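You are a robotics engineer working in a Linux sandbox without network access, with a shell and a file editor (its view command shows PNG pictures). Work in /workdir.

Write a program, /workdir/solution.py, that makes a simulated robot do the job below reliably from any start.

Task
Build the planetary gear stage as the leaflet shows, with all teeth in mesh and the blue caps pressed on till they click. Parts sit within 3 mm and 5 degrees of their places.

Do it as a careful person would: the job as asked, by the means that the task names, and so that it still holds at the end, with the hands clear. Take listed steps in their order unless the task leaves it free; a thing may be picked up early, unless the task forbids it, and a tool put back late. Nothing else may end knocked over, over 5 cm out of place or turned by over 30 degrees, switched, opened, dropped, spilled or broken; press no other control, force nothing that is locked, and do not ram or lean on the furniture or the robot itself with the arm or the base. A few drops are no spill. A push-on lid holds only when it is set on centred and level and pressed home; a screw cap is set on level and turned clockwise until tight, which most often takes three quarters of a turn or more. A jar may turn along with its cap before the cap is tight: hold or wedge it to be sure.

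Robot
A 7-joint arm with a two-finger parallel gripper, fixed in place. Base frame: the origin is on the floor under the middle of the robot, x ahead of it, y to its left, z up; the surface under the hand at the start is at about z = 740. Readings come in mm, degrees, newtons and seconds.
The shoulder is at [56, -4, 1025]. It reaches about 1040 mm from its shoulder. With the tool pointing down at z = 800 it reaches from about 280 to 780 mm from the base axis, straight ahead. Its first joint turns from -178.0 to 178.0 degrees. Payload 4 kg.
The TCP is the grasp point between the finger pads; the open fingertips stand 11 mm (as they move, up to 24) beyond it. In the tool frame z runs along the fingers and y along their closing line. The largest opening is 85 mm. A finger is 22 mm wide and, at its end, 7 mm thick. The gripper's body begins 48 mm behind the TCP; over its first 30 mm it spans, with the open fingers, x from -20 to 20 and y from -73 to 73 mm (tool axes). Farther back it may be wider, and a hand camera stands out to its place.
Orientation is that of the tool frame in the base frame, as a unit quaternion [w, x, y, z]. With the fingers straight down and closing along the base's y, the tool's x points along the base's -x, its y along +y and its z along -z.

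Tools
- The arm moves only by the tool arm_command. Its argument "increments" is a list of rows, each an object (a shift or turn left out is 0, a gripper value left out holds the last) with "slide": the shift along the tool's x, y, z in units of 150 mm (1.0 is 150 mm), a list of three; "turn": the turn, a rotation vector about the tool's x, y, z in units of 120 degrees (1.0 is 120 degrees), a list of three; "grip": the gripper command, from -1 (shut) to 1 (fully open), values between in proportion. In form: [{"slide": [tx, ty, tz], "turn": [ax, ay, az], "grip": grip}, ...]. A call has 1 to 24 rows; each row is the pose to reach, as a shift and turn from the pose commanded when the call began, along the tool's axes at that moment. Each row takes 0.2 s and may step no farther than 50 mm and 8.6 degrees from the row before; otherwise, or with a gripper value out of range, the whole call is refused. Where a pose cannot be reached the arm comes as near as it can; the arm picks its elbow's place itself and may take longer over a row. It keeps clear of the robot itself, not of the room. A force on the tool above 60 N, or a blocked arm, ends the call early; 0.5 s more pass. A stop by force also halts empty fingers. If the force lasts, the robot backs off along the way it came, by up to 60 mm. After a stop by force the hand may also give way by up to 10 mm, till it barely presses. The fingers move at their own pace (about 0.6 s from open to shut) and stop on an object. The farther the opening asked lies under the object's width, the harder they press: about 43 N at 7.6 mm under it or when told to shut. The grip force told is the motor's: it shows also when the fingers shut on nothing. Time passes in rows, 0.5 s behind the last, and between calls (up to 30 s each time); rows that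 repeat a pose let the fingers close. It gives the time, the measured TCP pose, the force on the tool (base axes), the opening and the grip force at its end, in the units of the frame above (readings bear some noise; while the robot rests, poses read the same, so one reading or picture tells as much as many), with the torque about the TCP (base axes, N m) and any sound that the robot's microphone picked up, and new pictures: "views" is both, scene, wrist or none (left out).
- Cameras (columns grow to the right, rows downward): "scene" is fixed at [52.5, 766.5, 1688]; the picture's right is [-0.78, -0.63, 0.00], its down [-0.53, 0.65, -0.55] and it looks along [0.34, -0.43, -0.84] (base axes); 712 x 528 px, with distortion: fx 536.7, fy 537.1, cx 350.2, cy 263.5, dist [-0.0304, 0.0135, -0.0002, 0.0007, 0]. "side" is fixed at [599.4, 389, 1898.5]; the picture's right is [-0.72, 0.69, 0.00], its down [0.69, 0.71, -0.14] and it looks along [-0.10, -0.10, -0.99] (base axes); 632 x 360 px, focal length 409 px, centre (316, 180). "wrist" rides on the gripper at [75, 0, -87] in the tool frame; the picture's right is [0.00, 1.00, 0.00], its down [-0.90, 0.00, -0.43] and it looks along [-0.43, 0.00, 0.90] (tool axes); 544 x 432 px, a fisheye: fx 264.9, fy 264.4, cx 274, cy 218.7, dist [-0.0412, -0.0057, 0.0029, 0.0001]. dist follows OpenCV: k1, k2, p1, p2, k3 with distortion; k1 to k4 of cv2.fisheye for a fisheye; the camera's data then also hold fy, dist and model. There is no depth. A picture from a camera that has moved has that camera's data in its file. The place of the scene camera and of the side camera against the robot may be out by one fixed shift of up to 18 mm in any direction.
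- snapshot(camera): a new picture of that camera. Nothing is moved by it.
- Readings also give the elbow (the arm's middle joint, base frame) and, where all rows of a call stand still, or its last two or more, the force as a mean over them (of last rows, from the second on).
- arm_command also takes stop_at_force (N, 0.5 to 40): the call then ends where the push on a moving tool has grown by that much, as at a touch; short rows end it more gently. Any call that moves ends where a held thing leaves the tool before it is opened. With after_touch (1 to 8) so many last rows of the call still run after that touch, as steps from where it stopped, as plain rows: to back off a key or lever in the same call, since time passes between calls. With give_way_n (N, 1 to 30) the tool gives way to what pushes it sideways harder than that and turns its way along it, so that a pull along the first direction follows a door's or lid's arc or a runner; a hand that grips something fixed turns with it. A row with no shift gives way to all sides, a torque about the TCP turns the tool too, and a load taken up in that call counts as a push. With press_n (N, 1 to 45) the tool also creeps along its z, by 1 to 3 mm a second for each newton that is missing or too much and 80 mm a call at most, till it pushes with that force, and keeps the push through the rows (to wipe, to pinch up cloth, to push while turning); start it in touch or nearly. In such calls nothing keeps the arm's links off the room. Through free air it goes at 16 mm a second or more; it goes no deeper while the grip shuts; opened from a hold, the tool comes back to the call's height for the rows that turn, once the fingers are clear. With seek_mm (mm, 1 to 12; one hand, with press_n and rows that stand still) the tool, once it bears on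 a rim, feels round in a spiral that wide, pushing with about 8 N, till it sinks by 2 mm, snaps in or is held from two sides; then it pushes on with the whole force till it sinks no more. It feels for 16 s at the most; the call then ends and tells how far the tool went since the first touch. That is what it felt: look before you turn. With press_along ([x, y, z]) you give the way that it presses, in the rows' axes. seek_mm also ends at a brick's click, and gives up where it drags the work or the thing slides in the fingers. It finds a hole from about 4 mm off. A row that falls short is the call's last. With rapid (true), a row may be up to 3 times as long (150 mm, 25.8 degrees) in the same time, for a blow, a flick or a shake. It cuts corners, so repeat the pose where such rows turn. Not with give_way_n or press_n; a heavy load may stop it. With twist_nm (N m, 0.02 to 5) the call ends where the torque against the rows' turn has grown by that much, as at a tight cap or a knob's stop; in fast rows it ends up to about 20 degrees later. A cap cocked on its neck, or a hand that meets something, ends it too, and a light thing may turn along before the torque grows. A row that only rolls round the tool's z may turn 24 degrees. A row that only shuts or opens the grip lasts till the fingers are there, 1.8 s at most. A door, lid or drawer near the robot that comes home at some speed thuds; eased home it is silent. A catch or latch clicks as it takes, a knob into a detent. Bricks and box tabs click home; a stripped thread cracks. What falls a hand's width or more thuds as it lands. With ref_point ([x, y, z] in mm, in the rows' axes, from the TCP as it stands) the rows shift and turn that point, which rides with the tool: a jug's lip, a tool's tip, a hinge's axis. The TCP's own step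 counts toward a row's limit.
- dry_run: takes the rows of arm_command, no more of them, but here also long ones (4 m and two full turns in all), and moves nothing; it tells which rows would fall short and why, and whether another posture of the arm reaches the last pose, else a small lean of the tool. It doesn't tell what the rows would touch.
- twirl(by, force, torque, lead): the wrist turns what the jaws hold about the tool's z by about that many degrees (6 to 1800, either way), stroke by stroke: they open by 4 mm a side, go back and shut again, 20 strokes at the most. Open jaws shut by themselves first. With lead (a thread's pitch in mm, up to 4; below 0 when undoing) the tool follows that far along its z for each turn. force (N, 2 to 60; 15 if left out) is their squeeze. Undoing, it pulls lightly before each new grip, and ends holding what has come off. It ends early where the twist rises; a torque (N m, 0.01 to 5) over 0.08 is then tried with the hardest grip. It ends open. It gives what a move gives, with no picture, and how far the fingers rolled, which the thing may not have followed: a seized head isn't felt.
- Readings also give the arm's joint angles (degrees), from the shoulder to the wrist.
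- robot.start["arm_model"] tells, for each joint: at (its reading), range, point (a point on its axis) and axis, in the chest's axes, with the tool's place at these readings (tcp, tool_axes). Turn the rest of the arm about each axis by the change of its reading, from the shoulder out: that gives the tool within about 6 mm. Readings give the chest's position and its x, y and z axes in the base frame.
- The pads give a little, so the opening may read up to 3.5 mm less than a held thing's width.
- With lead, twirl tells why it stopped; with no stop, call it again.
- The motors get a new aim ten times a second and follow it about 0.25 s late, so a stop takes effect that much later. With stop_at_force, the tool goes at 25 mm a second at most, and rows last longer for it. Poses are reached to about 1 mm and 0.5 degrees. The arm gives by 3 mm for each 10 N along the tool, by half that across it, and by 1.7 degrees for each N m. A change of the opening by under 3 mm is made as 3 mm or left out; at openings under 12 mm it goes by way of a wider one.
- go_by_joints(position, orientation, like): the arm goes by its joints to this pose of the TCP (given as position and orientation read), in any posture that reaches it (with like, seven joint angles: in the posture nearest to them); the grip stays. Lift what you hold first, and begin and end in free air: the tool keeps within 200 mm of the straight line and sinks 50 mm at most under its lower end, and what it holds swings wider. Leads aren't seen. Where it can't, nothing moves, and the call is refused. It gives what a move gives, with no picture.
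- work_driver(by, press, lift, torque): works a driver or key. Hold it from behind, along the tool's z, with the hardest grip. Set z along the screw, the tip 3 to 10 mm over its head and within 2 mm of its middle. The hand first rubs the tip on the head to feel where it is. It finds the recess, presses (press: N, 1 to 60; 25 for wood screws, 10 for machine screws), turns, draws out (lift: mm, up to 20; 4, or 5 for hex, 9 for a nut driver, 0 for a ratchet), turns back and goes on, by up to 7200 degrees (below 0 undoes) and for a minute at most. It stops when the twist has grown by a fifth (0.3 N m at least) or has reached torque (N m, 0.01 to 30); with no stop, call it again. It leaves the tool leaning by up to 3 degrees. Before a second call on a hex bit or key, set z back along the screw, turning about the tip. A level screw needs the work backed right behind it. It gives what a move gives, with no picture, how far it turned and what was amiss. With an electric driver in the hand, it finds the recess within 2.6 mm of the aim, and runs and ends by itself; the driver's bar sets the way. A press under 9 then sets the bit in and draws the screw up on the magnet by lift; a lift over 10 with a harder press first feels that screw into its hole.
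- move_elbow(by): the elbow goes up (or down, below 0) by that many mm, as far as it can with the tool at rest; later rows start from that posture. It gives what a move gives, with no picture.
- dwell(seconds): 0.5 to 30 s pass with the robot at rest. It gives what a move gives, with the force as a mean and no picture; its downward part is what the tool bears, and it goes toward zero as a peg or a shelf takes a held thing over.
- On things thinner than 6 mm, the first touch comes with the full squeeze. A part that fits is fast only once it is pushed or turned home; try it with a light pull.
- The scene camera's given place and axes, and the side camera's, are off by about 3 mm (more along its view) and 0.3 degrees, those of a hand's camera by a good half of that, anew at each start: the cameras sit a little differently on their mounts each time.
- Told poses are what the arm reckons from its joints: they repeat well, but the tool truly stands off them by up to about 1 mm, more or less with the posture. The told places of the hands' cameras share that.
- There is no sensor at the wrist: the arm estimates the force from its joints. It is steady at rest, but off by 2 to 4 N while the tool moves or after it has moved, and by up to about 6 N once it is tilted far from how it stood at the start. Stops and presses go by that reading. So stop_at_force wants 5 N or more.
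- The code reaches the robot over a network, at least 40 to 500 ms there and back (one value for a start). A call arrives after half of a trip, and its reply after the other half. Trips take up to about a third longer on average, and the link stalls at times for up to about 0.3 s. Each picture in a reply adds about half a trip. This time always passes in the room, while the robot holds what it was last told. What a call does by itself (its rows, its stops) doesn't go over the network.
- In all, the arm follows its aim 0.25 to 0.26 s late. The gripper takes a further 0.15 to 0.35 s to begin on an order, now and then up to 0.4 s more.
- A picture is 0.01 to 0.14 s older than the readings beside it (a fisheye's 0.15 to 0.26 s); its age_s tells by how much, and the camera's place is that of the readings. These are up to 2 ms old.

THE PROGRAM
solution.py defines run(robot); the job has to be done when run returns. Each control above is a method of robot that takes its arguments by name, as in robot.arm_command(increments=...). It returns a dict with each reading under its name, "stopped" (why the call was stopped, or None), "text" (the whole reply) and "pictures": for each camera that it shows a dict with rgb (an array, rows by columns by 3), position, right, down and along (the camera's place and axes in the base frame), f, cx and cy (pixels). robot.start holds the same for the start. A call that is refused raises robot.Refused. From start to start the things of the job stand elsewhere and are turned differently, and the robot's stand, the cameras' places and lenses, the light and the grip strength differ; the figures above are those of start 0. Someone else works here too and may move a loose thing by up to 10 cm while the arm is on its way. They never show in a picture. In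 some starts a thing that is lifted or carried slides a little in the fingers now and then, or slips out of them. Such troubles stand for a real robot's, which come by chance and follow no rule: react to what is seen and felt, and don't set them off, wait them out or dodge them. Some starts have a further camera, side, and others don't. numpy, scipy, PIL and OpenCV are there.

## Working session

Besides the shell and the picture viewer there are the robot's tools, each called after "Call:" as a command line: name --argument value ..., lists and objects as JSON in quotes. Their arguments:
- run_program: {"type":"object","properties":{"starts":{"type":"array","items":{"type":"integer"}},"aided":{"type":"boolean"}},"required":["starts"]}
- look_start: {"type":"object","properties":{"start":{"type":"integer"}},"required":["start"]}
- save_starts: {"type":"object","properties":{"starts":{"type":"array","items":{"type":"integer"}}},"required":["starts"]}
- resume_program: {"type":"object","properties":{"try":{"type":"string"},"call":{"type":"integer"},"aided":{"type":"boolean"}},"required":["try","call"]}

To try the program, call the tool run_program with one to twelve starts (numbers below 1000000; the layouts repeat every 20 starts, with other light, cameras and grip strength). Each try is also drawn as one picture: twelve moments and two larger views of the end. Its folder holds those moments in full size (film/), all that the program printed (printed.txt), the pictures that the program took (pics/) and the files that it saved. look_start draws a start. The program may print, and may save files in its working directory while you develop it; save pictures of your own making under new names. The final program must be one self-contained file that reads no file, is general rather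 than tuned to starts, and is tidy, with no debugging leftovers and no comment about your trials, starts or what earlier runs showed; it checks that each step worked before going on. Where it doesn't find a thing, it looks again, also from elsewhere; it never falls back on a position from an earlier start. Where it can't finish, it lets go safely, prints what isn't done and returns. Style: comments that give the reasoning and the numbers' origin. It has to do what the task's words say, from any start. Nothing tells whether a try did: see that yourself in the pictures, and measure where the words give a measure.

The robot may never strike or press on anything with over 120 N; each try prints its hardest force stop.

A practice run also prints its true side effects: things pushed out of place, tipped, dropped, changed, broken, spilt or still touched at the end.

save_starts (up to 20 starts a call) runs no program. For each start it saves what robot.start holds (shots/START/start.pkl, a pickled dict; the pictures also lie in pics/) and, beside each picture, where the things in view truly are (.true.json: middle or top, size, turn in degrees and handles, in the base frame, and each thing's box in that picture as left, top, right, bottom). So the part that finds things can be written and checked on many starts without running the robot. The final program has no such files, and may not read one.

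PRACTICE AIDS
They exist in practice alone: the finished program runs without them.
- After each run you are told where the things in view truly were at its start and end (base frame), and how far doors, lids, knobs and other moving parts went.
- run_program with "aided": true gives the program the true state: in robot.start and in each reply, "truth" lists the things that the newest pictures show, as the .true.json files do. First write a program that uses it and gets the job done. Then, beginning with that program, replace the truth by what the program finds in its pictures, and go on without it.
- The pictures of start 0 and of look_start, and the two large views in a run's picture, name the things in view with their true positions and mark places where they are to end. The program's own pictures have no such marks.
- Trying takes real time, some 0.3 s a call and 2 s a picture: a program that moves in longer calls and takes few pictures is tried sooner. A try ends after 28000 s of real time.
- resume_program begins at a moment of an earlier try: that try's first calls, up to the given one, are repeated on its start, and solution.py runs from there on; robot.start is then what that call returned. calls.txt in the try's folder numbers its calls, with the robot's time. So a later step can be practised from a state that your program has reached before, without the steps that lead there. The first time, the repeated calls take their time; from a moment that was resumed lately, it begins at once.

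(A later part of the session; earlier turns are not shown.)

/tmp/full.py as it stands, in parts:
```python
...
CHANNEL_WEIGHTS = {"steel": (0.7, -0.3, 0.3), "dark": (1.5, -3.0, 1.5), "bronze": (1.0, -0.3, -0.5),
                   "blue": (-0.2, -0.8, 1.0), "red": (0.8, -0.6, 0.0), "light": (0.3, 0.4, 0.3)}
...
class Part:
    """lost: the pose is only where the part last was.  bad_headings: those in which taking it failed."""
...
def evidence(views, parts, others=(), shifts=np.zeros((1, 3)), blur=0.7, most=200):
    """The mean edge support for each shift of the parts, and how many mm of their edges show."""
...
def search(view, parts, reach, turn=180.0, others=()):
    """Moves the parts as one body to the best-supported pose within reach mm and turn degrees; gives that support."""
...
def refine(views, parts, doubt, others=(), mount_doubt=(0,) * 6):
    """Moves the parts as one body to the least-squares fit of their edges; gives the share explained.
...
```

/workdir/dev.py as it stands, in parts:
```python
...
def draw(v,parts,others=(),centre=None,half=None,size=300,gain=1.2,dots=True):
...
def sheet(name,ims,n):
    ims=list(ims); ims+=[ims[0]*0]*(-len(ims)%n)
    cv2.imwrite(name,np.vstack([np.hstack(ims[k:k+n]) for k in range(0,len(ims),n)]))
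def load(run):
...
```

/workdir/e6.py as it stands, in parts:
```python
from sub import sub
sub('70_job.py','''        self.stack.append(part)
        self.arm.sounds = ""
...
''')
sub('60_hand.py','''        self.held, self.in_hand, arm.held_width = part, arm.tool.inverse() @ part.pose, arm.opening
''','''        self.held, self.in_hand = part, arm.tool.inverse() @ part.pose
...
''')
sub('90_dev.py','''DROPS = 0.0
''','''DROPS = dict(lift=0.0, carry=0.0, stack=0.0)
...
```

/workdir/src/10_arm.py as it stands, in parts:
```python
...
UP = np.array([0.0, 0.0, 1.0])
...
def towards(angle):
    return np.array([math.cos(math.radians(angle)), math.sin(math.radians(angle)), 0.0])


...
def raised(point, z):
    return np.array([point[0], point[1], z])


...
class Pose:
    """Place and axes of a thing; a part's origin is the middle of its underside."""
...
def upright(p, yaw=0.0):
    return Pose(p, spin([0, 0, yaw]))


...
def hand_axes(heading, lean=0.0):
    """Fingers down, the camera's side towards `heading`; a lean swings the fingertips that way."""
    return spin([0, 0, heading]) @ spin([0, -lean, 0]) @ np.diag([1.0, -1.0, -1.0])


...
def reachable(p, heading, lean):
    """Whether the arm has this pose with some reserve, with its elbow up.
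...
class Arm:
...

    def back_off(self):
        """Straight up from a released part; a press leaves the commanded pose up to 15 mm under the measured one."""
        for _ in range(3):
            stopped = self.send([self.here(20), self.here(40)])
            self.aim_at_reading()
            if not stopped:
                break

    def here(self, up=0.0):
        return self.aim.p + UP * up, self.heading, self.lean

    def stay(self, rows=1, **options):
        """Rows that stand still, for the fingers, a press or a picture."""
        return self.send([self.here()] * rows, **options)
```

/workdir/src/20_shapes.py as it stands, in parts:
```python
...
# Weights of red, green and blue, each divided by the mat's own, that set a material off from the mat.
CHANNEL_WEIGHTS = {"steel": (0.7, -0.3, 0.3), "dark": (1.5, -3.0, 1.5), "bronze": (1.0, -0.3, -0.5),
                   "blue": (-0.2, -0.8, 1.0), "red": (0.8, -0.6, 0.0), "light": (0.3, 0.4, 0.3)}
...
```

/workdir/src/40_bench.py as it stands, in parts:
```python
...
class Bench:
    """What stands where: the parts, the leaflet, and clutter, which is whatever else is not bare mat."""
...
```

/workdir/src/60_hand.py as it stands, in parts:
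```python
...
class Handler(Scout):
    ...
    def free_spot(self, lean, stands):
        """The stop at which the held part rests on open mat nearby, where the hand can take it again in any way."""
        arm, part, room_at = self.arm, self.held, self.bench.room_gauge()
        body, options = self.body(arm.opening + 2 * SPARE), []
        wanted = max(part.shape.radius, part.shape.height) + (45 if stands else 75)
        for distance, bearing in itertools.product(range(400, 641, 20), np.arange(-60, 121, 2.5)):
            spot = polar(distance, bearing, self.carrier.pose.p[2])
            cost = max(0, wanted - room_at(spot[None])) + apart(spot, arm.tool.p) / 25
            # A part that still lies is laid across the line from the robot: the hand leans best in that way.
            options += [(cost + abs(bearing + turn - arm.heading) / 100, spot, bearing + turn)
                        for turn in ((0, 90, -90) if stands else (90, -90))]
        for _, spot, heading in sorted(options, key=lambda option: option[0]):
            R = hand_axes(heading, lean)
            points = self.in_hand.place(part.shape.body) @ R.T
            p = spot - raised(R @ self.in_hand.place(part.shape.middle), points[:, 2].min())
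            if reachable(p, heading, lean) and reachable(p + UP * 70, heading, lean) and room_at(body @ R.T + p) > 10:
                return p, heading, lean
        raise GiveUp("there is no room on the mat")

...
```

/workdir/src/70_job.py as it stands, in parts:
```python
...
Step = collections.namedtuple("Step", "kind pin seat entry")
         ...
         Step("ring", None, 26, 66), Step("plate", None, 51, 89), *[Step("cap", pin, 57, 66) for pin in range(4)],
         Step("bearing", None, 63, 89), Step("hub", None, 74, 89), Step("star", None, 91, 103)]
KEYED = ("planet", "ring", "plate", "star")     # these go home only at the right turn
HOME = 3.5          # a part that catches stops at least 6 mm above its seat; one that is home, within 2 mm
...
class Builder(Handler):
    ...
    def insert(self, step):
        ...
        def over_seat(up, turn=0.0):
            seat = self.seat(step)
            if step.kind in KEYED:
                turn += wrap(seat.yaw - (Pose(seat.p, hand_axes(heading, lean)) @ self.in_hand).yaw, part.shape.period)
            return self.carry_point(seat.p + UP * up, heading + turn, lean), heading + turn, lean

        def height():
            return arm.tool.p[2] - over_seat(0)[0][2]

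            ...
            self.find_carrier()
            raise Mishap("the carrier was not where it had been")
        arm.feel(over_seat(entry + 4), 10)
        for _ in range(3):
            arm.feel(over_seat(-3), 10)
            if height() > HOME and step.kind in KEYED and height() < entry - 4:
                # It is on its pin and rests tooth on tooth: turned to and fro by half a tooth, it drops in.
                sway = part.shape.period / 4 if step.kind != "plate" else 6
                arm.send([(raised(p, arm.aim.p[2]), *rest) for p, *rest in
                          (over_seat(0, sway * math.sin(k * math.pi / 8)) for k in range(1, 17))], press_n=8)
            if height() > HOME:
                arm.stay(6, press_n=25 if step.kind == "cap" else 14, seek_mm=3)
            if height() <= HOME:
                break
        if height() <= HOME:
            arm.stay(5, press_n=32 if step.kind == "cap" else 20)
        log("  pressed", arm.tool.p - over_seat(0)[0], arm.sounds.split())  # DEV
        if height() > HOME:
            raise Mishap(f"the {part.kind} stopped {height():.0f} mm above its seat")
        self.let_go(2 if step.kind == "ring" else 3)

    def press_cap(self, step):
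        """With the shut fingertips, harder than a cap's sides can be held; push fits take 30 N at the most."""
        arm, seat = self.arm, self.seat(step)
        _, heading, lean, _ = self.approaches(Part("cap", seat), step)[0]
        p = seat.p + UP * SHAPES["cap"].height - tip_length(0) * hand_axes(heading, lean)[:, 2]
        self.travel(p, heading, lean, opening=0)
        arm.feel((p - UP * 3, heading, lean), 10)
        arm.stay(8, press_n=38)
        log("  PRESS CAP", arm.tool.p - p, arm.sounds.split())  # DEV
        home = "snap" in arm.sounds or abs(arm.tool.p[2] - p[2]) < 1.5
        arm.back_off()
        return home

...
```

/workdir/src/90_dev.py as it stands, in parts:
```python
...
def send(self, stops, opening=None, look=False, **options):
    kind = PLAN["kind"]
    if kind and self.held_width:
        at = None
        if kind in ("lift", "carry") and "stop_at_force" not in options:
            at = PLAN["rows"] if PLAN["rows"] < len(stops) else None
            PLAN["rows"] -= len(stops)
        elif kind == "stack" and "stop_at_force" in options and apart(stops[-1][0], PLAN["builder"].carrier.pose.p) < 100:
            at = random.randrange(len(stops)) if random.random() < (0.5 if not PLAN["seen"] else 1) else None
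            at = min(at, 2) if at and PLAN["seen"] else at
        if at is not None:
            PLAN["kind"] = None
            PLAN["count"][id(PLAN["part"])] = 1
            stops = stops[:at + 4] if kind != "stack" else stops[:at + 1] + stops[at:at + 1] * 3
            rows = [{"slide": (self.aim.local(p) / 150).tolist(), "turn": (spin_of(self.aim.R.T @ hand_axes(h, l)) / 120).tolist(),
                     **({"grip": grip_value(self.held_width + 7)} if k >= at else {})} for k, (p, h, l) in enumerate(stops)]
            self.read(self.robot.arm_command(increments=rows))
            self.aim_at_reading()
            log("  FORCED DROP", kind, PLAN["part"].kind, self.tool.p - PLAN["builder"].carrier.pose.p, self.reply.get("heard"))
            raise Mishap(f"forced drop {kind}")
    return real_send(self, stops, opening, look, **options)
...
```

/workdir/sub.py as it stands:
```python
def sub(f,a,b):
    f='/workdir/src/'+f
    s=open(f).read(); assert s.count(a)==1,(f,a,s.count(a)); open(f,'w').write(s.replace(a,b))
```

View /workdir/v/insp.png

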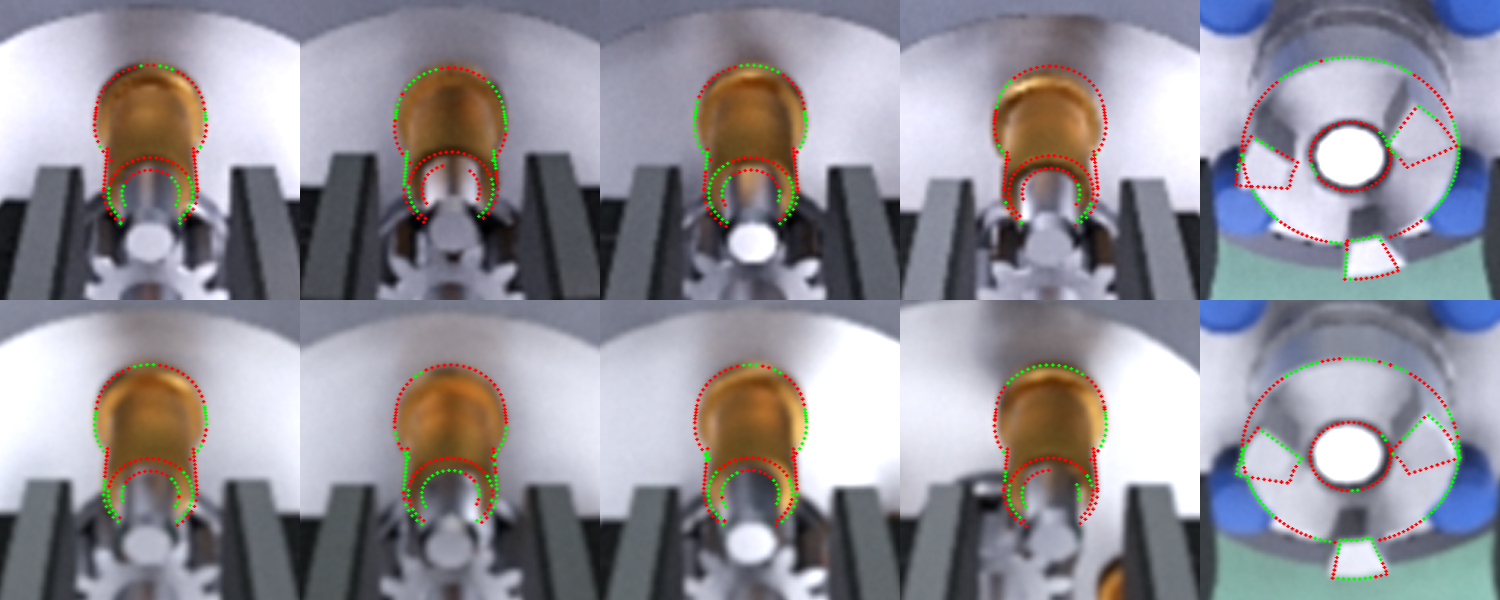

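```bash
cd /workdir; export OMP_NUM_THREADS=1 OPENBLAS_NUM_THREADS=1; cat > r3.py <<'E'
from dev import *
V=[v for run in ('019_start7','019_start4','019_start1','019_start2','017_start11') for v in load(run) if v.tag in('seated','held','pick') and v.parts[-1].kind=='bush']
for w in [(1,-0.3,-0.5),(1,-0.3,-0.7),(1,-0.3,-0.85),(0.8,0.2,-1.0),(0.6,0.4,-1.0),(1.2,0,-1.3)]:
    CHANNEL_WEIGHTS['bronze']=w
    out={}
    for v in V:
        v.slopes={}
        p=v.parts[-1]; g=Part('bush',p.pose); s=search(v,[g],0.5,180,v.others)
        g2=Part('bush',Pose(UP*6)@p.pose); s2=search(v,[g2],0.5,180,v.others)
        g3=Part('bush',p.pose); sh=refine([v],[g3],(1,1,1,0,0,0),v.others)
        out.setdefault(v.tag,[]).append((s,s-s2,sh,np.linalg.norm(g3.pose.p-p.pose.p)))
    print(w,*[f"{k} {np.mean(x,0)} min {np.min(x,0)[:3]}" for k,x in out.items()],sep='\n   ')
E
python r3.py
```

```text
(1, -0.3, -0.5)
   pick [0.86 0.23 0.68 0.27] min [-0.01 -0.03  0.  ]
   held [0.77 0.91 0.72 0.2 ] min [0.61 0.7  0.61]
   seated [0.48 0.19 0.45 0.53] min [0.22 0.06 0.22]
(1, -0.3, -0.7)
   pick [0.85 0.22 0.66 0.3 ] min [-0.   -0.05  0.  ]
   held [0.86 0.99 0.76 0.29] min [0.71 0.79 0.63]
   seated [0.64 0.22 0.55 0.62] min [0.5  0.12 0.36]
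(1, -0.3, -0.85)
   pick [0.85 0.21 0.65 0.32] min [-0.   -0.07  0.  ]
   held [0.89 1.02 0.77 0.39] min [0.77 0.84 0.66]
   seated [0.71 0.22 0.61 0.81] min [0.64 0.09 0.44]
(0.8, 0.2, -1.0)
   pick [0.85 0.22 0.65 0.37] min [-0.   -0.06  0.  ]
   held [0.89 1.03 0.77 0.39] min [0.76 0.83 0.66]
   seated [0.69 0.22 0.58 0.74] min [0.59 0.1  0.39]
(0.6, 0.4, -1.0)
   pick [0.84 0.22 0.64 0.4 ] min [-0.   -0.06  0.  ]
   held [0.87 1.   0.77 0.45] min [0.74 0.82 0.67]
   seated [0.68 0.22 0.58 0.8 ] min [0.59 0.1  0.39]
(1.2, 0, -1.3)
   pick [0.88 0.21 0.65 0.35] min [-0.   -0.08  0.  ]
   held [0.93 1.09 0.77 0.39] min [0.82 0.92 0.65]
   seated [0.75 0.23 0.6  0.79] min [0.67 0.1  0.43]
```

```bash
cd /workdir; cat > e7.py <<'E'
from sub import sub
sub('20_shapes.py','"bronze": (1.0, -0.3, -0.5)','"bronze": (1.1, -0.3, -0.9)')
sub('70_job.py','''Step("bearing", None, 63, 89), Step("hub", None, 74, 89), Step("star", None, 91, 103)]''','''Step("bearing", None, 62, 89), Step("hub", None, 73, 89), Step("star", None, 90, 102)]''')
sub('10_arm.py','''    def back_off(self):
        """Straight up from a released part; a press leaves the commanded pose up to 15 mm under the measured one."""
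        for _ in range(3):
''','''    def press(self, stops, force, **options):
        """Presses along the fingers through these stops, then eases off, or the hand would spring down on release."""
        self.send(stops, press_n=force, **options)
        self.stay(4, press_n=5)

    def back_off(self):
        """Straight up from a released part; the news that it has left the tool may end the first call."""
        for _ in range(3):
''')
sub('70_job.py','''                arm.send([(raised(p, arm.aim.p[2]), *rest) for p, *rest in
                          (over_seat(0, sway * math.sin(k * math.pi / 8)) for k in range(1, 17))], press_n=8)
            if height() > HOME:
                arm.stay(6, press_n=25 if step.kind == "cap" else 14, seek_mm=3)
''','''                arm.press([over_seat(height(), sway * math.sin(k * math.pi / 8)) for k in range(1, 17)], 8)
            if height() > HOME:
                arm.press([arm.here()] * 6, 25 if step.kind == "cap" else 14, seek_mm=3)
''')
sub('70_job.py','''arm.stay(5, press_n=32 if step.kind == "cap" else 20)''','''arm.press([arm.here()] * 5, 32 if step.kind == "cap" else 20)''')
sub('70_job.py','''        arm.stay(8, press_n=38)''','''        arm.press([arm.here()] * 8, 38)''')
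sub('60_hand.py','''            if reachable(p, heading, lean) and reachable(p + UP * 70, heading, lean) and room_at(body @ R.T + p) > 10:
                return p, heading, lean
''','''            # Such a part is taken next from the side of its top, at a lean of 45 degrees.
            again = 0 if stands else -45 * np.sign(towards(heading) @ R @ self.in_hand.R[:, 2])
            if all(reachable(p + UP * up, heading, angle) and room_at(body @ hand_axes(heading, angle).T + p) > 10
                   for angle in (lean, again) for up in (0, 70)):
                return p, heading, lean
''')
sub('90_dev.py','''and "stop_at_force" not in options:''','''and not options:''')
E
python e7.py; sed -i 's/^DROPS = .*/DROPS = dict(lift=0.0, carry=0.0, stack=0.45)/' src/90_dev.py; cat src/*.py > solution.py; python -c "import solution"; rm -f log.txt
```

```text
(no output)
```

Call:
run_program --starts '[8,10,16,17]' --aided true

```text
start 8: the program ran to its end; ended at 1344 s after 377 calls; force stops 0; side effects: none; picture: runs/021_start8/film.png
truly, at the start (base frame, mm): planet carrier middle [430.0, 376.0, 773.0], turned 137.0 degrees; sealed bearing middle [307.0, 328.0, 745.0], turned -109.0 degrees; sealed bearing middle [606.0, 89.0, 745.0], turned 85.0 degrees; sun gear middle [376.0, 217.0, 778.0], turned 29.0 degrees; bronze planet bush middle [839.0, 139.0, 755.0], turned -159.0 degrees; planet gear middle [204.0, 633.0, 752.0], turned 80.0 degrees; bronze planet bush middle [650.0, -32.0, 755.0], turned -53.0 degrees; planet gear middle [224.0, 501.0, 752.0], turned -102.0 degrees; bronze planet bush middle [716.0, 350.0, 755.0], turned -147.0 degrees; planet gear middle [115.0, 470.0, 752.0], turned -6.0 degrees; bronze planet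 bush middle [499.0, 167.0, 755.0], turned 5.0 degrees; planet gear middle [137.0, 557.0, 752.0], turned -179.0 degrees; ring gear middle [327.0, 567.0, 748.0], turned 41.0 degrees; carrier plate middle [197.0, 393.0, 749.0], turned 137.0 degrees; coupling hub middle [549.0, 465.0, 754.0], turned -55.0 degrees; red coupling star middle [816.0, 80.0, 746.0], turned 69.0 degrees
truly, at the end (base frame, mm): planet carrier middle [430.0, 376.0, 773.0], turned 137.0 degrees; sealed bearing middle [430.0, 376.0, 759.0], turned -162.0 degrees; sealed bearing middle [606.0, 89.0, 745.0], turned 85.0 degrees; sun gear middle [430.0, 375.0, 792.0], turned -9.0 degrees; bronze planet bush middle [406.0, 350.0, 775.0], turned 60.0 degrees; planet gear middle [405.0, 399.0, 778.0], turned 135.0 degrees; bronze planet bush middle [405.0, 399.0, 775.0], turned 81.0 degrees; planet gear middle [456.0, 351.0, 778.0], turned 133.0 degrees; bronze planet bush middle [454.0, 401.0, 775.0], turned -117.0 degrees; planet gear middle [454.0, 401.0, 778.0], turned -47.0 degrees; bronze planet bush middle [456.0, 351.0, 775.0], turned -70.0 degrees; planet gear middle [406.0, 350.0, 778.0], turned -1.0 degrees; ring gear middle [430.0, 375.0, 774.0], turned -20.0 degrees; carrier plate middle [431.0, 376.0, 800.0], turned 47.0 degrees; coupling hub middle [549.0, 465.0, 754.0], turned -55.0 degrees; red coupling star middle [816.0, 80.0, 746.0], turned 69.0 degrees
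  forced drop stack
  forced drop stack
  forced drop stack
  forced drop stack
  forced drop stack
  forced drop stack
  the fingers did not get the cap
  the fingers did not get the cap
  the fingers did not get the cap
  the fingers did not get the cap
  the fingers did not get the cap
  the fingers did not get the cap
  the fingers did not get the cap
  the fingers did not get the cap
  the fingers did not get the cap
  the fingers did not get the cap
  the fingers did not get the cap
  the fingers did not get the cap
  the fingers did not get the cap
Stopped because too many attempts. Not fitted: cap, cap, cap, cap, bearing, hub, star.

start 10: the program ran to its end; ended at 1183 s after 383 calls; force stops 0; side effects: none; picture: runs/021_start10/film.png
truly, at the start (base frame, mm): planet carrier middle [372.0, 473.0, 773.0], turned 95.0 degrees; sealed bearing middle [210.0, 357.0, 745.0], turned -105.0 degrees; sealed bearing middle [557.0, -40.0, 745.0], turned -116.0 degrees; sun gear middle [427.0, 256.0, 778.0], turned 65.0 degrees; bronze planet bush middle [654.0, 360.0, 755.0], turned -127.0 degrees; planet gear middle [19.0, 528.0, 752.0], turned 163.0 degrees; bronze planet bush middle [417.0, 190.0, 755.0], turned -61.0 degrees; planet gear middle [253.0, 821.0, 752.0], turned -31.0 degrees; bronze planet bush middle [517.0, 47.0, 755.0], turned -108.0 degrees; planet gear middle [119.0, 771.0, 752.0], turned -176.0 degrees; bronze planet bush middle [410.0, 94.0, 755.0], turned 108.0 degrees; planet gear middle [-74.0, 737.0, 752.0], turned -48.0 degrees; ring gear middle [231.0, 619.0, 748.0], turned -41.0 degrees; carrier plate middle [125.0, 421.0, 749.0], turned -13.0 degrees; coupling hub middle [271.0, 325.0, 754.0],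 turned 49.0 degrees; red coupling star middle [604.0, 65.0, 746.0], turned -39.0 degrees
truly, at the end (base frame, mm): planet carrier middle [373.0, 473.0, 773.0], turned 95.0 degrees; sealed bearing middle [373.0, 473.0, 759.0], turned -118.0 degrees; sealed bearing middle [373.0, 473.0, 807.0], turned -72.0 degrees; sun gear middle [373.0, 473.0, 792.0], turned 79.0 degrees; bronze planet bush middle [370.0, 508.0, 775.0], turned -59.0 degrees; planet gear middle [408.0, 476.0, 778.0], turned 84.0 degrees; bronze planet bush middle [407.0, 476.0, 775.0], turned -87.0 degrees; planet gear middle [370.0, 508.0, 778.0], turned -7.0 degrees; bronze planet bush middle [376.0, 438.0, 775.0], turned 161.0 degrees; planet gear middle [338.0, 470.0, 778.0], turned -73.0 degrees; bronze planet bush middle [338.0, 470.0, 775.0], turned -102.0 degrees; planet gear middle [376.0, 438.0, 778.0], turned 130.0 degrees; ring gear middle [373.0, 473.0, 774.0], turned -64.0 degrees; carrier plate middle [373.0, 473.0, 800.0], turned -85.0 degrees; coupling hub middle [373.0, 473.0, 827.0], turned 40.0 degrees; red coupling star middle [374.0, 474.0, 837.0], turned -19.0 degrees
  forced drop stack
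  forced drop stack
  forced drop stack
  forced drop stack
  forced drop stack
  forced drop stack
  forced drop stack
  forced drop stack
  forced drop stack
The gear stage is built.

start 16: the program ran to its end; ended at 1273 s after 393 calls; force stops 0; side effects: none; picture: runs/021_start16/film.png
truly, at the start (base frame, mm): planet carrier middle [597.0, 220.0, 773.0], turned -36.0 degrees; sealed bearing middle [743.0, 9.0, 745.0], turned 96.0 degrees; sealed bearing middle [462.0, 39.0, 745.0], turned -167.0 degrees; sun gear middle [498.0, 91.0, 778.0], turned -58.0 degrees; bronze planet bush middle [414.0, 107.0, 755.0], turned -82.0 degrees; planet gear middle [265.0, 314.0, 752.0], turned -12.0 degrees; bronze planet bush middle [536.0, 42.0, 755.0], turned -149.0 degrees; planet gear middle [470.0, 156.0, 752.0], turned 50.0 degrees; bronze planet bush middle [744.0, -96.0, 755.0], turned -171.0 degrees; planet gear middle [273.0, 434.0, 752.0], turned -158.0 degrees; bronze planet bush middle [572.0, -61.0, 755.0], turned 132.0 degrees; planet gear middle [348.0, 477.0, 752.0], turned 99.0 degrees; ring gear middle [437.0, 363.0, 748.0], turned 123.0 degrees; carrier plate middle [342.0, 241.0, 749.0], turned 158.0 degrees; coupling hub middle [651.0, -92.0, 754.0], turned 39.0 degrees; red coupling star middle [880.0, -52.0, 746.0], turned 108.0 degrees
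truly, at the end (base frame, mm): planet carrier middle [597.0, 220.0, 773.0], turned -36.0 degrees; sealed bearing middle [597.0, 220.0, 807.0], turned 106.0 degrees; sealed bearing middle [597.0, 220.0, 759.0], turned 174.0 degrees; sun gear middle [597.0, 221.0, 792.0], turned -59.0 degrees; bronze planet bush middle [617.0, 249.0, 775.0], turned -49.0 degrees; planet gear middle [617.0, 249.0, 778.0], turned -18.0 degrees; bronze planet bush middle [625.0, 200.0, 775.0], turned 169.0 degrees; planet gear middle [626.0, 200.0, 778.0], turned -18.0 degrees; bronze planet bush middle [576.0, 192.0, 775.0], turned 68.0 degrees; planet gear middle [577.0, 192.0, 778.0], turned 5.0 degrees; bronze planet bush middle [568.0, 241.0, 775.0], turned -85.0 degrees; planet gear middle [568.0, 241.0, 778.0], turned -175.0 degrees; ring gear middle [597.0, 220.0, 774.0], turned 94.0 degrees; carrier plate middle [597.0, 220.0, 800.0], turned 144.0 degrees; coupling hub middle [597.0, 220.0, 827.0], turned 52.0 degrees; red coupling star middle [597.0, 221.0, 837.0], turned 172.0 degrees
  forced drop stack
  forced drop stack
  the bush is not where it was
  forced drop stack
  forced drop stack
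  forced drop stack
  forced drop stack
  forced drop stack
  forced drop stack
  forced drop stack
The gear stage is built.

start 17: the program ran to its end; ended at 1413 s after 433 calls; force stops 0; side effects: none; picture: runs/021_start17/film.png
truly, at the start (base frame, mm): planet carrier middle [468.0, 338.0, 773.0], turned 118.0 degrees; sealed bearing middle [277.0, 342.0, 745.0], turned 161.0 degrees; sealed bearing middle [518.0, 94.0, 745.0], turned -136.0 degrees; sun gear middle [398.0, 216.0, 778.0], turned -37.0 degrees; bronze planet bush middle [753.0, 398.0, 755.0], turned 91.0 degrees; planet gear middle [241.0, 553.0, 752.0], turned 149.0 degrees; bronze planet bush middle [624.0, 19.0, 755.0], turned 151.0 degrees; planet gear middle [239.0, 429.0, 752.0], turned -51.0 degrees; bronze planet bush middle [673.0, -78.0, 755.0], turned 43.0 degrees; planet gear middle [139.0, 585.0, 752.0], turned -57.0 degrees; bronze planet bush middle [630.0, 394.0, 755.0], turned -48.0 degrees; planet gear middle [154.0, 710.0, 752.0], turned 99.0 degrees; ring gear middle [375.0, 518.0, 748.0], turned -43.0 degrees; carrier plate middle [272.0, 687.0, 749.0], turned -38.0 degrees; coupling hub middle [585.0, 107.0, 754.0], turned -124.0 degrees; red coupling star middle [569.0, 237.0, 746.0], turned -21.0 degrees
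truly, at the end (base frame, mm): planet carrier middle [468.0, 338.0, 773.0], turned 118.0 degrees; sealed bearing middle [468.0, 339.0, 759.0], turned -179.0 degrees; sealed bearing middle [468.0, 339.0, 807.0], turned -72.0 degrees; sun gear middle [468.0, 339.0, 792.0], turned 29.0 degrees; bronze planet bush middle [437.0, 322.0, 775.0], turned -110.0 degrees; planet gear middle [452.0, 369.0, 778.0], turned -174.0 degrees; bronze planet bush middle [452.0, 369.0, 775.0], turned -100.0 degrees; planet gear middle [499.0, 354.0, 778.0], turned -109.0 degrees; planet gear middle [437.0, 322.0, 778.0], turned 27.0 degrees; bronze planet bush middle [499.0, 354.0, 775.0], turned -77.0 degrees; planet gear middle [485.0, 307.0, 778.0], turned -65.0 degrees; ring gear middle [468.0, 338.0, 774.0], turned -38.0 degrees; carrier plate middle [469.0, 338.0, 800.0], turned -62.0 degrees; coupling hub middle [468.0, 339.0, 827.0], turned -62.0 degrees; red coupling star middle [468.0, 339.0, 837.0], turned -2.0 degrees; blue pin cap middle [485.0, 307.0, 804.0], turned 86.0 degrees
  the bearing is not where it was
  forced drop stack
  forced drop stack
  forced drop stack
  forced drop stack
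  the ring is caught
  the ring is caught
  the ring is caught
  forced drop stack
  forced drop stack
  forced drop stack
The gear stage is built.
```

```bash
cd /workdir; for s in 8 10 16 17; do echo "## $s"; grep -E "FORCED|FIND|MISHAP [^f]|SET DOWN.*False|PRESS CAP|tilt [1-9]+[0-9]* room" runs/021_start$s/log.txt | cut -c1-200 | sed -E 's/ +/ /g' | head -32; done
```

```text
## 8
 FORCED DROP stack sun [ 0.45 0.62 132.34] None
 FIND sun [426.76 378.85 784.96] 28.1 -> [430.51 375.54 791.45] 0 0.62 TRUE off [ 0.51 -0.46 -0.55] tilt 0
 FORCED DROP stack planet [ 24.35 -23.19 108.84] None
 FIND planet [453.15 357.52 784.96] 24.6 -> [455.74 351.11 777.57] 0 0.68 TRUE off [ 0.74 0.11 -0.43] tilt 0
 FORCED DROP stack planet [-24.31 -25.13 137.24] None
 FIND planet [407.05 351.61 784.96] 24.88 -> [405.95 350.16 777.15] 0 0.73 TRUE off [-0.05 0.16 -0.85] tilt 0
 FORCED DROP stack ring [ 4.42 -58.96 105.44] None
 FIND ring [431.86 375.8 784.96] 40 -> [430.8 374.17 773.41] 0 0.62 TRUE off [ 0.8 -0.83 -0.59] tilt 0
 FORCED DROP stack plate [ 0.2 -0.1 125.54] None
 FIND plate [430.78 374.19 784.96] 38.59 -> [430.36 375.49 799.54] 0 0.75 TRUE off [ 0.36 -0.51 -0.46] tilt 0
 FORCED DROP stack cap [ 25.03 -23.89 99.24] None
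 FIND cap [455.75 352.82 747. ] 16.97 -> [455.63 350.94 805.32] 70 0.72 
 grasp cap range 535 tilt 70 room -1.7 turn 4 lean 35 (18, 3.5)
 MISHAP the fingers did not get the cap None 868.8
 FIND cap [454.71 350.55 747. ] 17.02 -> [455.51 351.04 805.83] 71 0.72 
 grasp cap range 535 tilt 71 room -1.6 turn 5 lean 40 (18, 3.5)
 MISHAP the fingers did not get the cap None 908.8
 FIND cap [454.66 350.79 747. ] 16.92 -> [455.8 350.81 805.73] 72 0.73 
 grasp cap range 536 tilt 72 room -1.6 turn 5 lean 35 (18, 3.5)
 MISHAP the fingers did not get the cap None 949.2
 FIND cap [454.95 350.35 747. ] 17.02 -> [455.79 350.87 805.2 ] 71 0.72 
 grasp cap range 535 tilt 71 room -1.8 turn 7 lean 35 (18, 3.5)
 MISHAP the fingers did not get the cap None 988.2
 FIND cap [454.49 350.69 747. ] 16.92 -> [455.61 350.92 805.38] 73 0.72 
 grasp cap range 535 tilt 73 room -1.5 turn 5 lean 35 (18, 3.5)
 MISHAP the fingers did not get the cap None 1028.0
 FIND cap [454.95 350.79 747. ] 16.97 -> [455.48 350.78 805.69] 72 0.72 
 grasp cap range 535 tilt 72 room -1.6 turn 4 lean 35 (18, 3.5)
 MISHAP the fingers did not get the cap None 1070.0
 FIND cap [454.67 350.39 747. ] 17.12 -> [455.79 350.84 805.53] 73 0.72 
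 grasp cap range 536 tilt 73 room -1.5 turn 5 lean 35 (18, 3.5)
 MISHAP the fingers did not get the cap None 1110.8
## 10
 FORCED DROP stack bearing [-0.27 -0.05 54.92] None
 FIND bearing [371.81 472.32 784.78] 18.98 -> [372.2 473.02 759.27] 0 0.86 TRUE off [ 0.2 0.02 -0.73] tilt 0
 FORCED DROP stack bush [ 34.77 3.52 113.22] None
 FIND bush [402.85 475.95 784.78] 16.67 -> [407.37 476.4 774.78] 0 0.77 TRUE off [ 0.37 0.4 -0.22] tilt 0
 FORCED DROP stack bush [-34.45 -2.96 113.82] None
 FIND bush [336.74 474.37 755.25] 13.91 -> [337.71 470.41 774.89] 0 0.76 TRUE off [-0.29 0.41 -0.11] tilt 0
 FORCED DROP stack bush [ 3.06 -35.84 107.22] None
 FIND bush [375.52 440.99 755.25] 15.0 -> [375.49 438.55 774.62] 1 0.77 TRUE off [-0.51 0.55 -0.38] tilt 0
 FORCED DROP stack planet [ 35.1 3.43 109.72] None
 FIND planet [403.01 476.12 784.78] 21.46 -> [407.56 476.04 777.7 ] 0 0.7 TRUE off [-0.44 0.04 -0.3 ] tilt 0
 FORCED DROP stack planet [ -3.64 35.35 132.52] None
 FIND planet [370.46 508.2 784.78] 24.7 -> [369.48 508.94 789.43] 7 0.8 TRUE off [ 0.48 -0.06 -0.57] tilt 7
 grasp planet range 595 tilt 7 room 11.1 turn 38 lean 0 (26, 15.5)
 FORCED DROP stack planet [ 2.68 -35.07 109.22] None
 FIND planet [372.18 440.46 784.78] 22.08 -> [376. 438.12 777.14] 0 0.75 TRUE off [ 0. 0.12 -0.86] tilt 0
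 FORCED DROP stack plate [ 0.27 0.37 122.82] None
 FIND plate [373.67 473.69 784.78] 38.41 -> [372.91 473.13 798.93] 0 0.83 TRUE off [-0.09 0.13 -1.07] tilt 0
 FORCED DROP stack cap [-35.4 -3.62 102.42] None
 FIND cap [337.35 470.17 747. ] 16.35 -> [337.54 469.87 805.54] 1 0.77 
 PRESS CAP [0.87 1.43 0.22] ['snap']
## 16
 FORCED DROP stack bearing [ 0.54 -0.08 112.91] None
 FIND bearing [612.94 232.35 785.39] 29.72 -> [597.3 219.14 760.82] 3 0.87 TRUE off [ 0.3 -0.86 0.82] tilt 3
 FORCED DROP stack bush [ 20.17 28.04 113.01] None
 FIND bush [621.17 245.91 755.25] 14.25 -> [617.66 247.94 776.15] 0 0.78 TRUE off [ 0.66 -1.06 1.15] tilt 0
 MISHAP the bush is not where it was None 286.7
 FIND bush [505.11 9.34 755.25] 17.17 -> [503.9 10. 755.47] 0 0.95 TRUE off [-0.1 -1. 0.47] tilt 0
 FORCED DROP stack bush [-28.49 20.94 110.01] None
 FIND bush [573.35 236.6 785.39] 16.92 -> [568.75 240.04 776.24] 0 0.81 TRUE off [ 0.75 -0.96 1.24] tilt 0
 FORCED DROP stack planet [ 20.21 28.32 111.41] None
 FIND planet [605.42 553.35 752. ] 17.26 -> [610.52 542.78 792.98] 96 0.12 TRUE off [262.52 65.78 40.98] tilt 0
 FIND planet [618.02 243.12 785.39] 26.18 -> [617.94 248.44 778.08] 0 0.78 TRUE off [ 0.94 -0.56 0.08] tilt 0
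 FORCED DROP stack planet [-20.16 -28.32 113.81] None
 FIND planet [580.42 193.39 785.39] 19.86 -> [577.21 190.6 778.51] 1 0.77 TRUE off [ 0.21 -0.4 0.51] tilt 0
 FORCED DROP stack cap [ 29.11 -20.66 96.51] None
 FIND cap [625.36 199.14 747. ] 16.72 -> [625.57 199.1 806.04] 3 0.75 
 PRESS CAP [ 0.6 0.25 -0.49] ['snap']
 FORCED DROP stack cap [ 20.11 27.9 105.61] None
 FIND cap [618.29 247.69 747. ] 16.51 -> [617.84 247.94 804.28] 2 0.77 
 PRESS CAP [ 0.44 -0.06 -0.69] ['snap']
 FORCED DROP stack cap [-29.11 20.49 98.11] None
 FIND cap [568.67 238.81 747. ] 16.72 -> [568.78 239.79 805.98] 0 0.78 
 PRESS CAP [ 0.39 0.34 -0.69] ['snap']
 FORCED DROP stack hub [ 0.24 -0.78 127.21] None
 FIND hub [596.74 221.46 785.39] 25.61 -> [597.75 219.61 828.29] 0 0.57 TRUE off [ 0.75 -0.39 1.29] tilt 0
## 17
 MISHAP the bearing is not where it was None 115.5
 FIND bearing [198.83 378.71 745.5 ] 20.7 -> [200.82 378.34 746.15] 0 0.99 TRUE off [0.82 0.34 1.15] tilt 0
 FORCED DROP stack bearing [-0.09 0.17 51.75] None
 FIND bearing [688.58 254.46 745.5 ] 17.22 -> [684.13 269.22 756.16] 79 0.23 TRUE off [216.13 -68.78 -3.84] tilt 0
 FIND bearing [468.11 337.03 785.55] 18.9 -> [468.21 338.24 760.06] 0 0.86 TRUE off [0.21 0.24 0.06] tilt 0
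 FORCED DROP stack bush [-29.95 -15.85 109.85] None
 FIND bush [437.91 322.1 755.25] 15.77 -> [437.56 321.69 775.92] 1 0.75 TRUE off [ 0.56 -0.31 0.92] tilt 0
 FORCED DROP stack planet [ 16.33 -31.13 134.95] None
 FIND planet [480.26 308.97 785.55] 22.25 -> [484.69 307.13 777.9 ] 0 0.79 TRUE off [-0.31 0.13 -0.1 ] tilt 0
 FORCED DROP stack ring [ 56.4 -18.69 103.95] None
 FIND ring [685.52 253.27 748. ] 17.91 -> [671.78 256.86 810.31] 48 0.06 TRUE off [201.78 -79.14 27.31] tilt 8
 FIND ring [465.66 336.09 785.55] 40 -> [470.3 335.84 783.43] 8 0.75 TRUE off [ 0.3 -0.16 0.43] tilt 8
 grasp ring range 529 tilt 8 room 2.1 turn -62 lean 0 (14, 5)
 MISHAP the ring is caught None 769.7
 FIND ring [465.56 336.69 785.55] 40 -> [470.09 334.14 782. ] 7 0.76 TRUE off [ 0.09 0.14 -0. ] tilt 7
 grasp ring range 529 tilt 7 room 3.7 turn 27 lean 0 (14, 5)
 MISHAP the ring is caught None 833.8
 FIND ring [465.36 337.49 785.55] 40 -> [469.68 336.39 783.04] 8 0.76 TRUE off [-0.32 0.39 0.04] tilt 8
 grasp ring range 530 tilt 8 room 5.5 turn 32 lean 0 (14, 5)
 MISHAP the ring is caught None 895.7
 FIND ring [467.2 337.37 785.55] 39.94 -> [467.6 337.31 774.28] 0 0.66 TRUE off [-0.4 -0.69 0.28] tilt 0
 FORCED DROP stack bearing [ 0.46 -0.16 125.45] None
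 FIND bearing [685.98 250.11 745.5 ] 18.04 -> [683.47 269.74 757.16] 77 0.19 TRUE off [215.47 -69.26 -1.84] tilt 0
 FIND bearing [468.03 339.89 785.55] 22.42 -> [468.22 338.56 807.71] 0 0.86 TRUE off [ 0.22 -0.44 0.71] tilt 0
 FORCED DROP stack hub [ -0.03 0.41 128.05] None
 FIND hub [682.79 257.62 754.5 ] 17.55 -> [675.92 276.65 758.65] 109 0.25 TRUE off [207.92 -62.35 -68.35] tilt 0
 FIND hub [470.31 339.21 785.55] 25.86 -> [468.34 338.69 828.23] 0 0.58 TRUE off [ 0.34 -0.31 1.23] tilt 0
 FORCED DROP stack star [ 0.27 0.31 138.05] None
 FIND star [468.76 338.97 746.25] 23.15 -> [468.14 338.71 837.3 ] 0 0.89 TRUE off [ 0.14 -0.29 0.3 ] tilt 0
```

```bash
cd /workdir; grep -m1 -A14 "FORCED DROP stack cap" runs/021_start8/log.txt | cut -c1-150; grep -A200 "FORCED DROP stack ring" runs/021_start17/log.txt | grep -v finalist | head -28 | cut -c1-170; export OMP_NUM_THREADS=1 OPENBLAS_NUM_THREADS=1; cat > r1.py <<'E'
from dev import *
V=[v for v in load('021_start8') if v.tag=='find' and v.parts[0].kind=='cap'][:4]
ims=[]
c=V[0].others
seat=[p for p in c if p.kind=='carrier'][0].pose
g=Part('cap',upright((455.6,350.9,798.5)))
print(search(V[0],[g],1,0,c), g.pose.p); refine(V,[g],(3,3,3,0,0,0),c); print(g.middle, evidence(V,[g],c))
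ims=[draw(v,[g],c,size=350,half=20) for v in V]
sheet('v/insp.png',ims,4)
E
python r1.py
```

```text
  FORCED DROP stack cap [ 25.03 -23.89  99.24] None
  MISHAP forced drop stack None 827.8
    finalist [455.63 350.94 805.32] 70 0.72 299.0
    finalist [455.54 350.64 805.83] 60 0.61 360.0
    finalist [456.29 351.57 805.61] 109 0.54 362.0
    finalist [456.08 351.4  805.27] 4 0.69 312.0
    finalist [456.4  350.49 804.96] 82 0.66 297.0
    finalist [456.1  350.45 805.95] 58 0.64 331.0
    finalist [455.87 351.4  805.39] 106 0.55 356.0
    finalist [455.92 350.84 805.5 ] 99 0.63 324.0
  FIND cap [455.75 352.82 747.  ] 16.97 -> [455.63 350.94 805.32] 70 0.72 
  grasp cap range 535 tilt 70 room -1.7 turn 4 lean 35 (18, 3.5)
    call stop8 [-0.25  0.16 10.41] [-2.6 -2.7  2.7] row 15: the force on the tool changed 
    call stop8 [-0.35 -0.14 10.61] [-2.8 -3.2  2.6] row 4: the force on the tool changed  
  MISHAP the fingers did not get the cap None 868.8
  FORCED DROP stack ring [ 56.4  -18.69 103.95] None
  MISHAP forced drop stack None 666.5
  FIND ring [685.52 253.27 748.  ] 17.91 -> [671.78 256.86 810.31] 48 0.06 TRUE off [201.78 -79.14  27.31] tilt 8
  stack [-0.07 -0.16 -0.  ] 0.2 0.6
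  FIND ring [465.66 336.09 785.55] 40 -> [470.3  335.84 783.43] 8 0.75 TRUE off [ 0.3  -0.16  0.43] tilt 8
  grasp ring range 529 tilt 8 room 2.1 turn -62 lean 0 (14, 5)
  in hand [ -1.46 -58.97  30.84] 14.0 34.9
    call stop15 [  3.17   4.74 -30.95] [-0.7  0.6 -5.4] row 13: the force on the tool changed 
    call stop10 [  6.67   5.24 -23.75] [ 1.9  0.5 -5.6] row 5: the force on the tool changed  
  MISHAP the ring is caught None 769.7
  stack [-0.02 -0.17 -0.  ] -0.08 0.4
  FIND ring [465.56 336.69 785.55] 40 -> [470.09 334.14 782.  ] 7 0.76 TRUE off [ 0.09  0.14 -0.  ] tilt 7
  grasp ring range 529 tilt 7 room 3.7 turn 27 lean 0 (14, 5)
  in hand [ 0.01 58.1  34.56] 13.6 35.0
    call stop15 [  4.73   0.21 -42.68] [ 0.5  1.4 -4.9] row 12: the force on the tool changed 
    call stop10 [  8.33  -1.49 -29.58] [ 0.   0.3 -5. ] row 8: the force on the tool changed  
  MISHAP the ring is caught None 833.8
  stack [-0.21  0.16 -0.  ] 0.12 0.4
  FIND ring [465.36 337.49 785.55] 40 -> [469.68 336.39 783.04] 8 0.76 TRUE off [-0.32  0.39  0.04] tilt 8
  grasp ring range 530 tilt 8 room 5.5 turn 32 lean 0 (14, 5)
  in hand [-0.98 57.56 36.3 ] 14.8 34.9
    call stop15 [  4.2    0.06 -48.67] [ 0.5  0.9 -6.4] row 9: the force on the tool changed  
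    call stop10 [  8.7    1.86 -33.07] [ 1.2  1.9 -4.7] row 8: the force on the tool changed  
  MISHAP the ring is caught None 895.7
  stack [ 0.19 -0.08 -0.  ] -0.03 0.66
  FIND ring [467.2  337.37 785.55] 39.94 -> [467.6  337.31 774.28] 0 0.66 TRUE off [-0.4  -0.69  0.28] tilt 0
== plate None 912.0
  stack [0.04 0.1  0.  ] 0.07 0.59
0.7173228208407949 [456.26 351.56 798.5 ]
[456.01 351.54 805.3 ] (array([0.7]), np.float64(315.0))
```

View /workdir/v/insp.png

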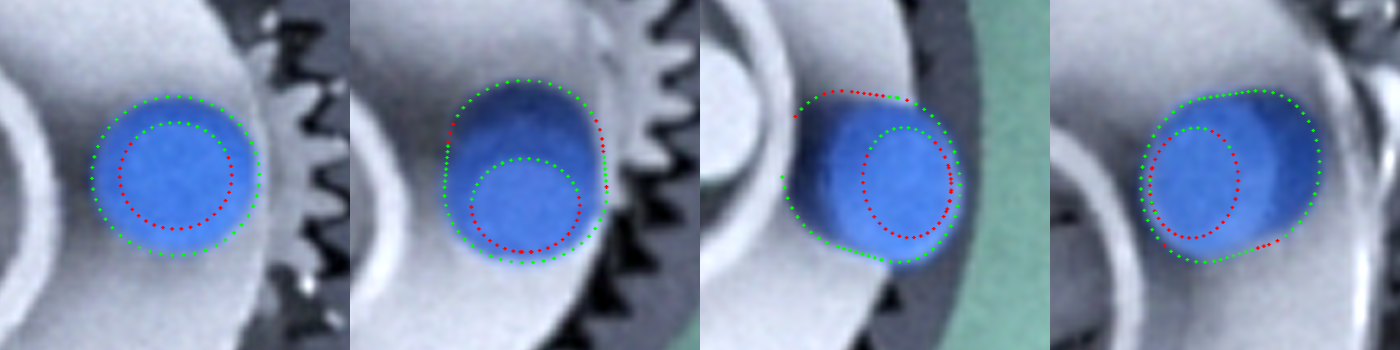

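```bash
cd /workdir; export OMP_NUM_THREADS=1 OPENBLAS_NUM_THREADS=1; cat > finds.py <<'E'
from dev import *
import dev
def cases(runs):
    out=[]
    for run in runs:
        V=[v for v in load(run) if v.tag=='find']
        for k in range(0,len(V),4):
            out.append((run,k//4,V[k:k+4]))
    return out
def bench_of(V):
    b=Bench(); e=V[0].extra
    b.clutter=np.unpackbits(e['clutter'])[:b.clutter.size].reshape(b.clutter.shape)>0
    b.parts=list(V[0].others)
    return b
E
cat > r4.py <<'E'
from finds import *
C=[c for c in cases(['019_start1','019_start2','019_start4','021_start10']) if c[2][0].parts[0].kind=='cap']
ims=[]
for run,k,V in C:
    p=V[0].extra['place']; z=805 if run=='021_start10' else 747
    for v in V: ims.append(draw(v,V[0].parts,centre=(p[0],p[1],z),half=17,size=150,dots=False))
sheet('v/insp.png',ims,8); print([(r,k) for r,k,_ in C])
E
python r4.py; nproc
```

```text
[('019_start1', 8), ('019_start1', 9), ('019_start1', 10), ('019_start1', 11), ('019_start1', 12), ('019_start1', 13), ('019_start1', 14), ('019_start2', 4), ('019_start4', 2), ('019_start4', 3), ('019_start4', 4), ('021_start10', 8)]
1
```

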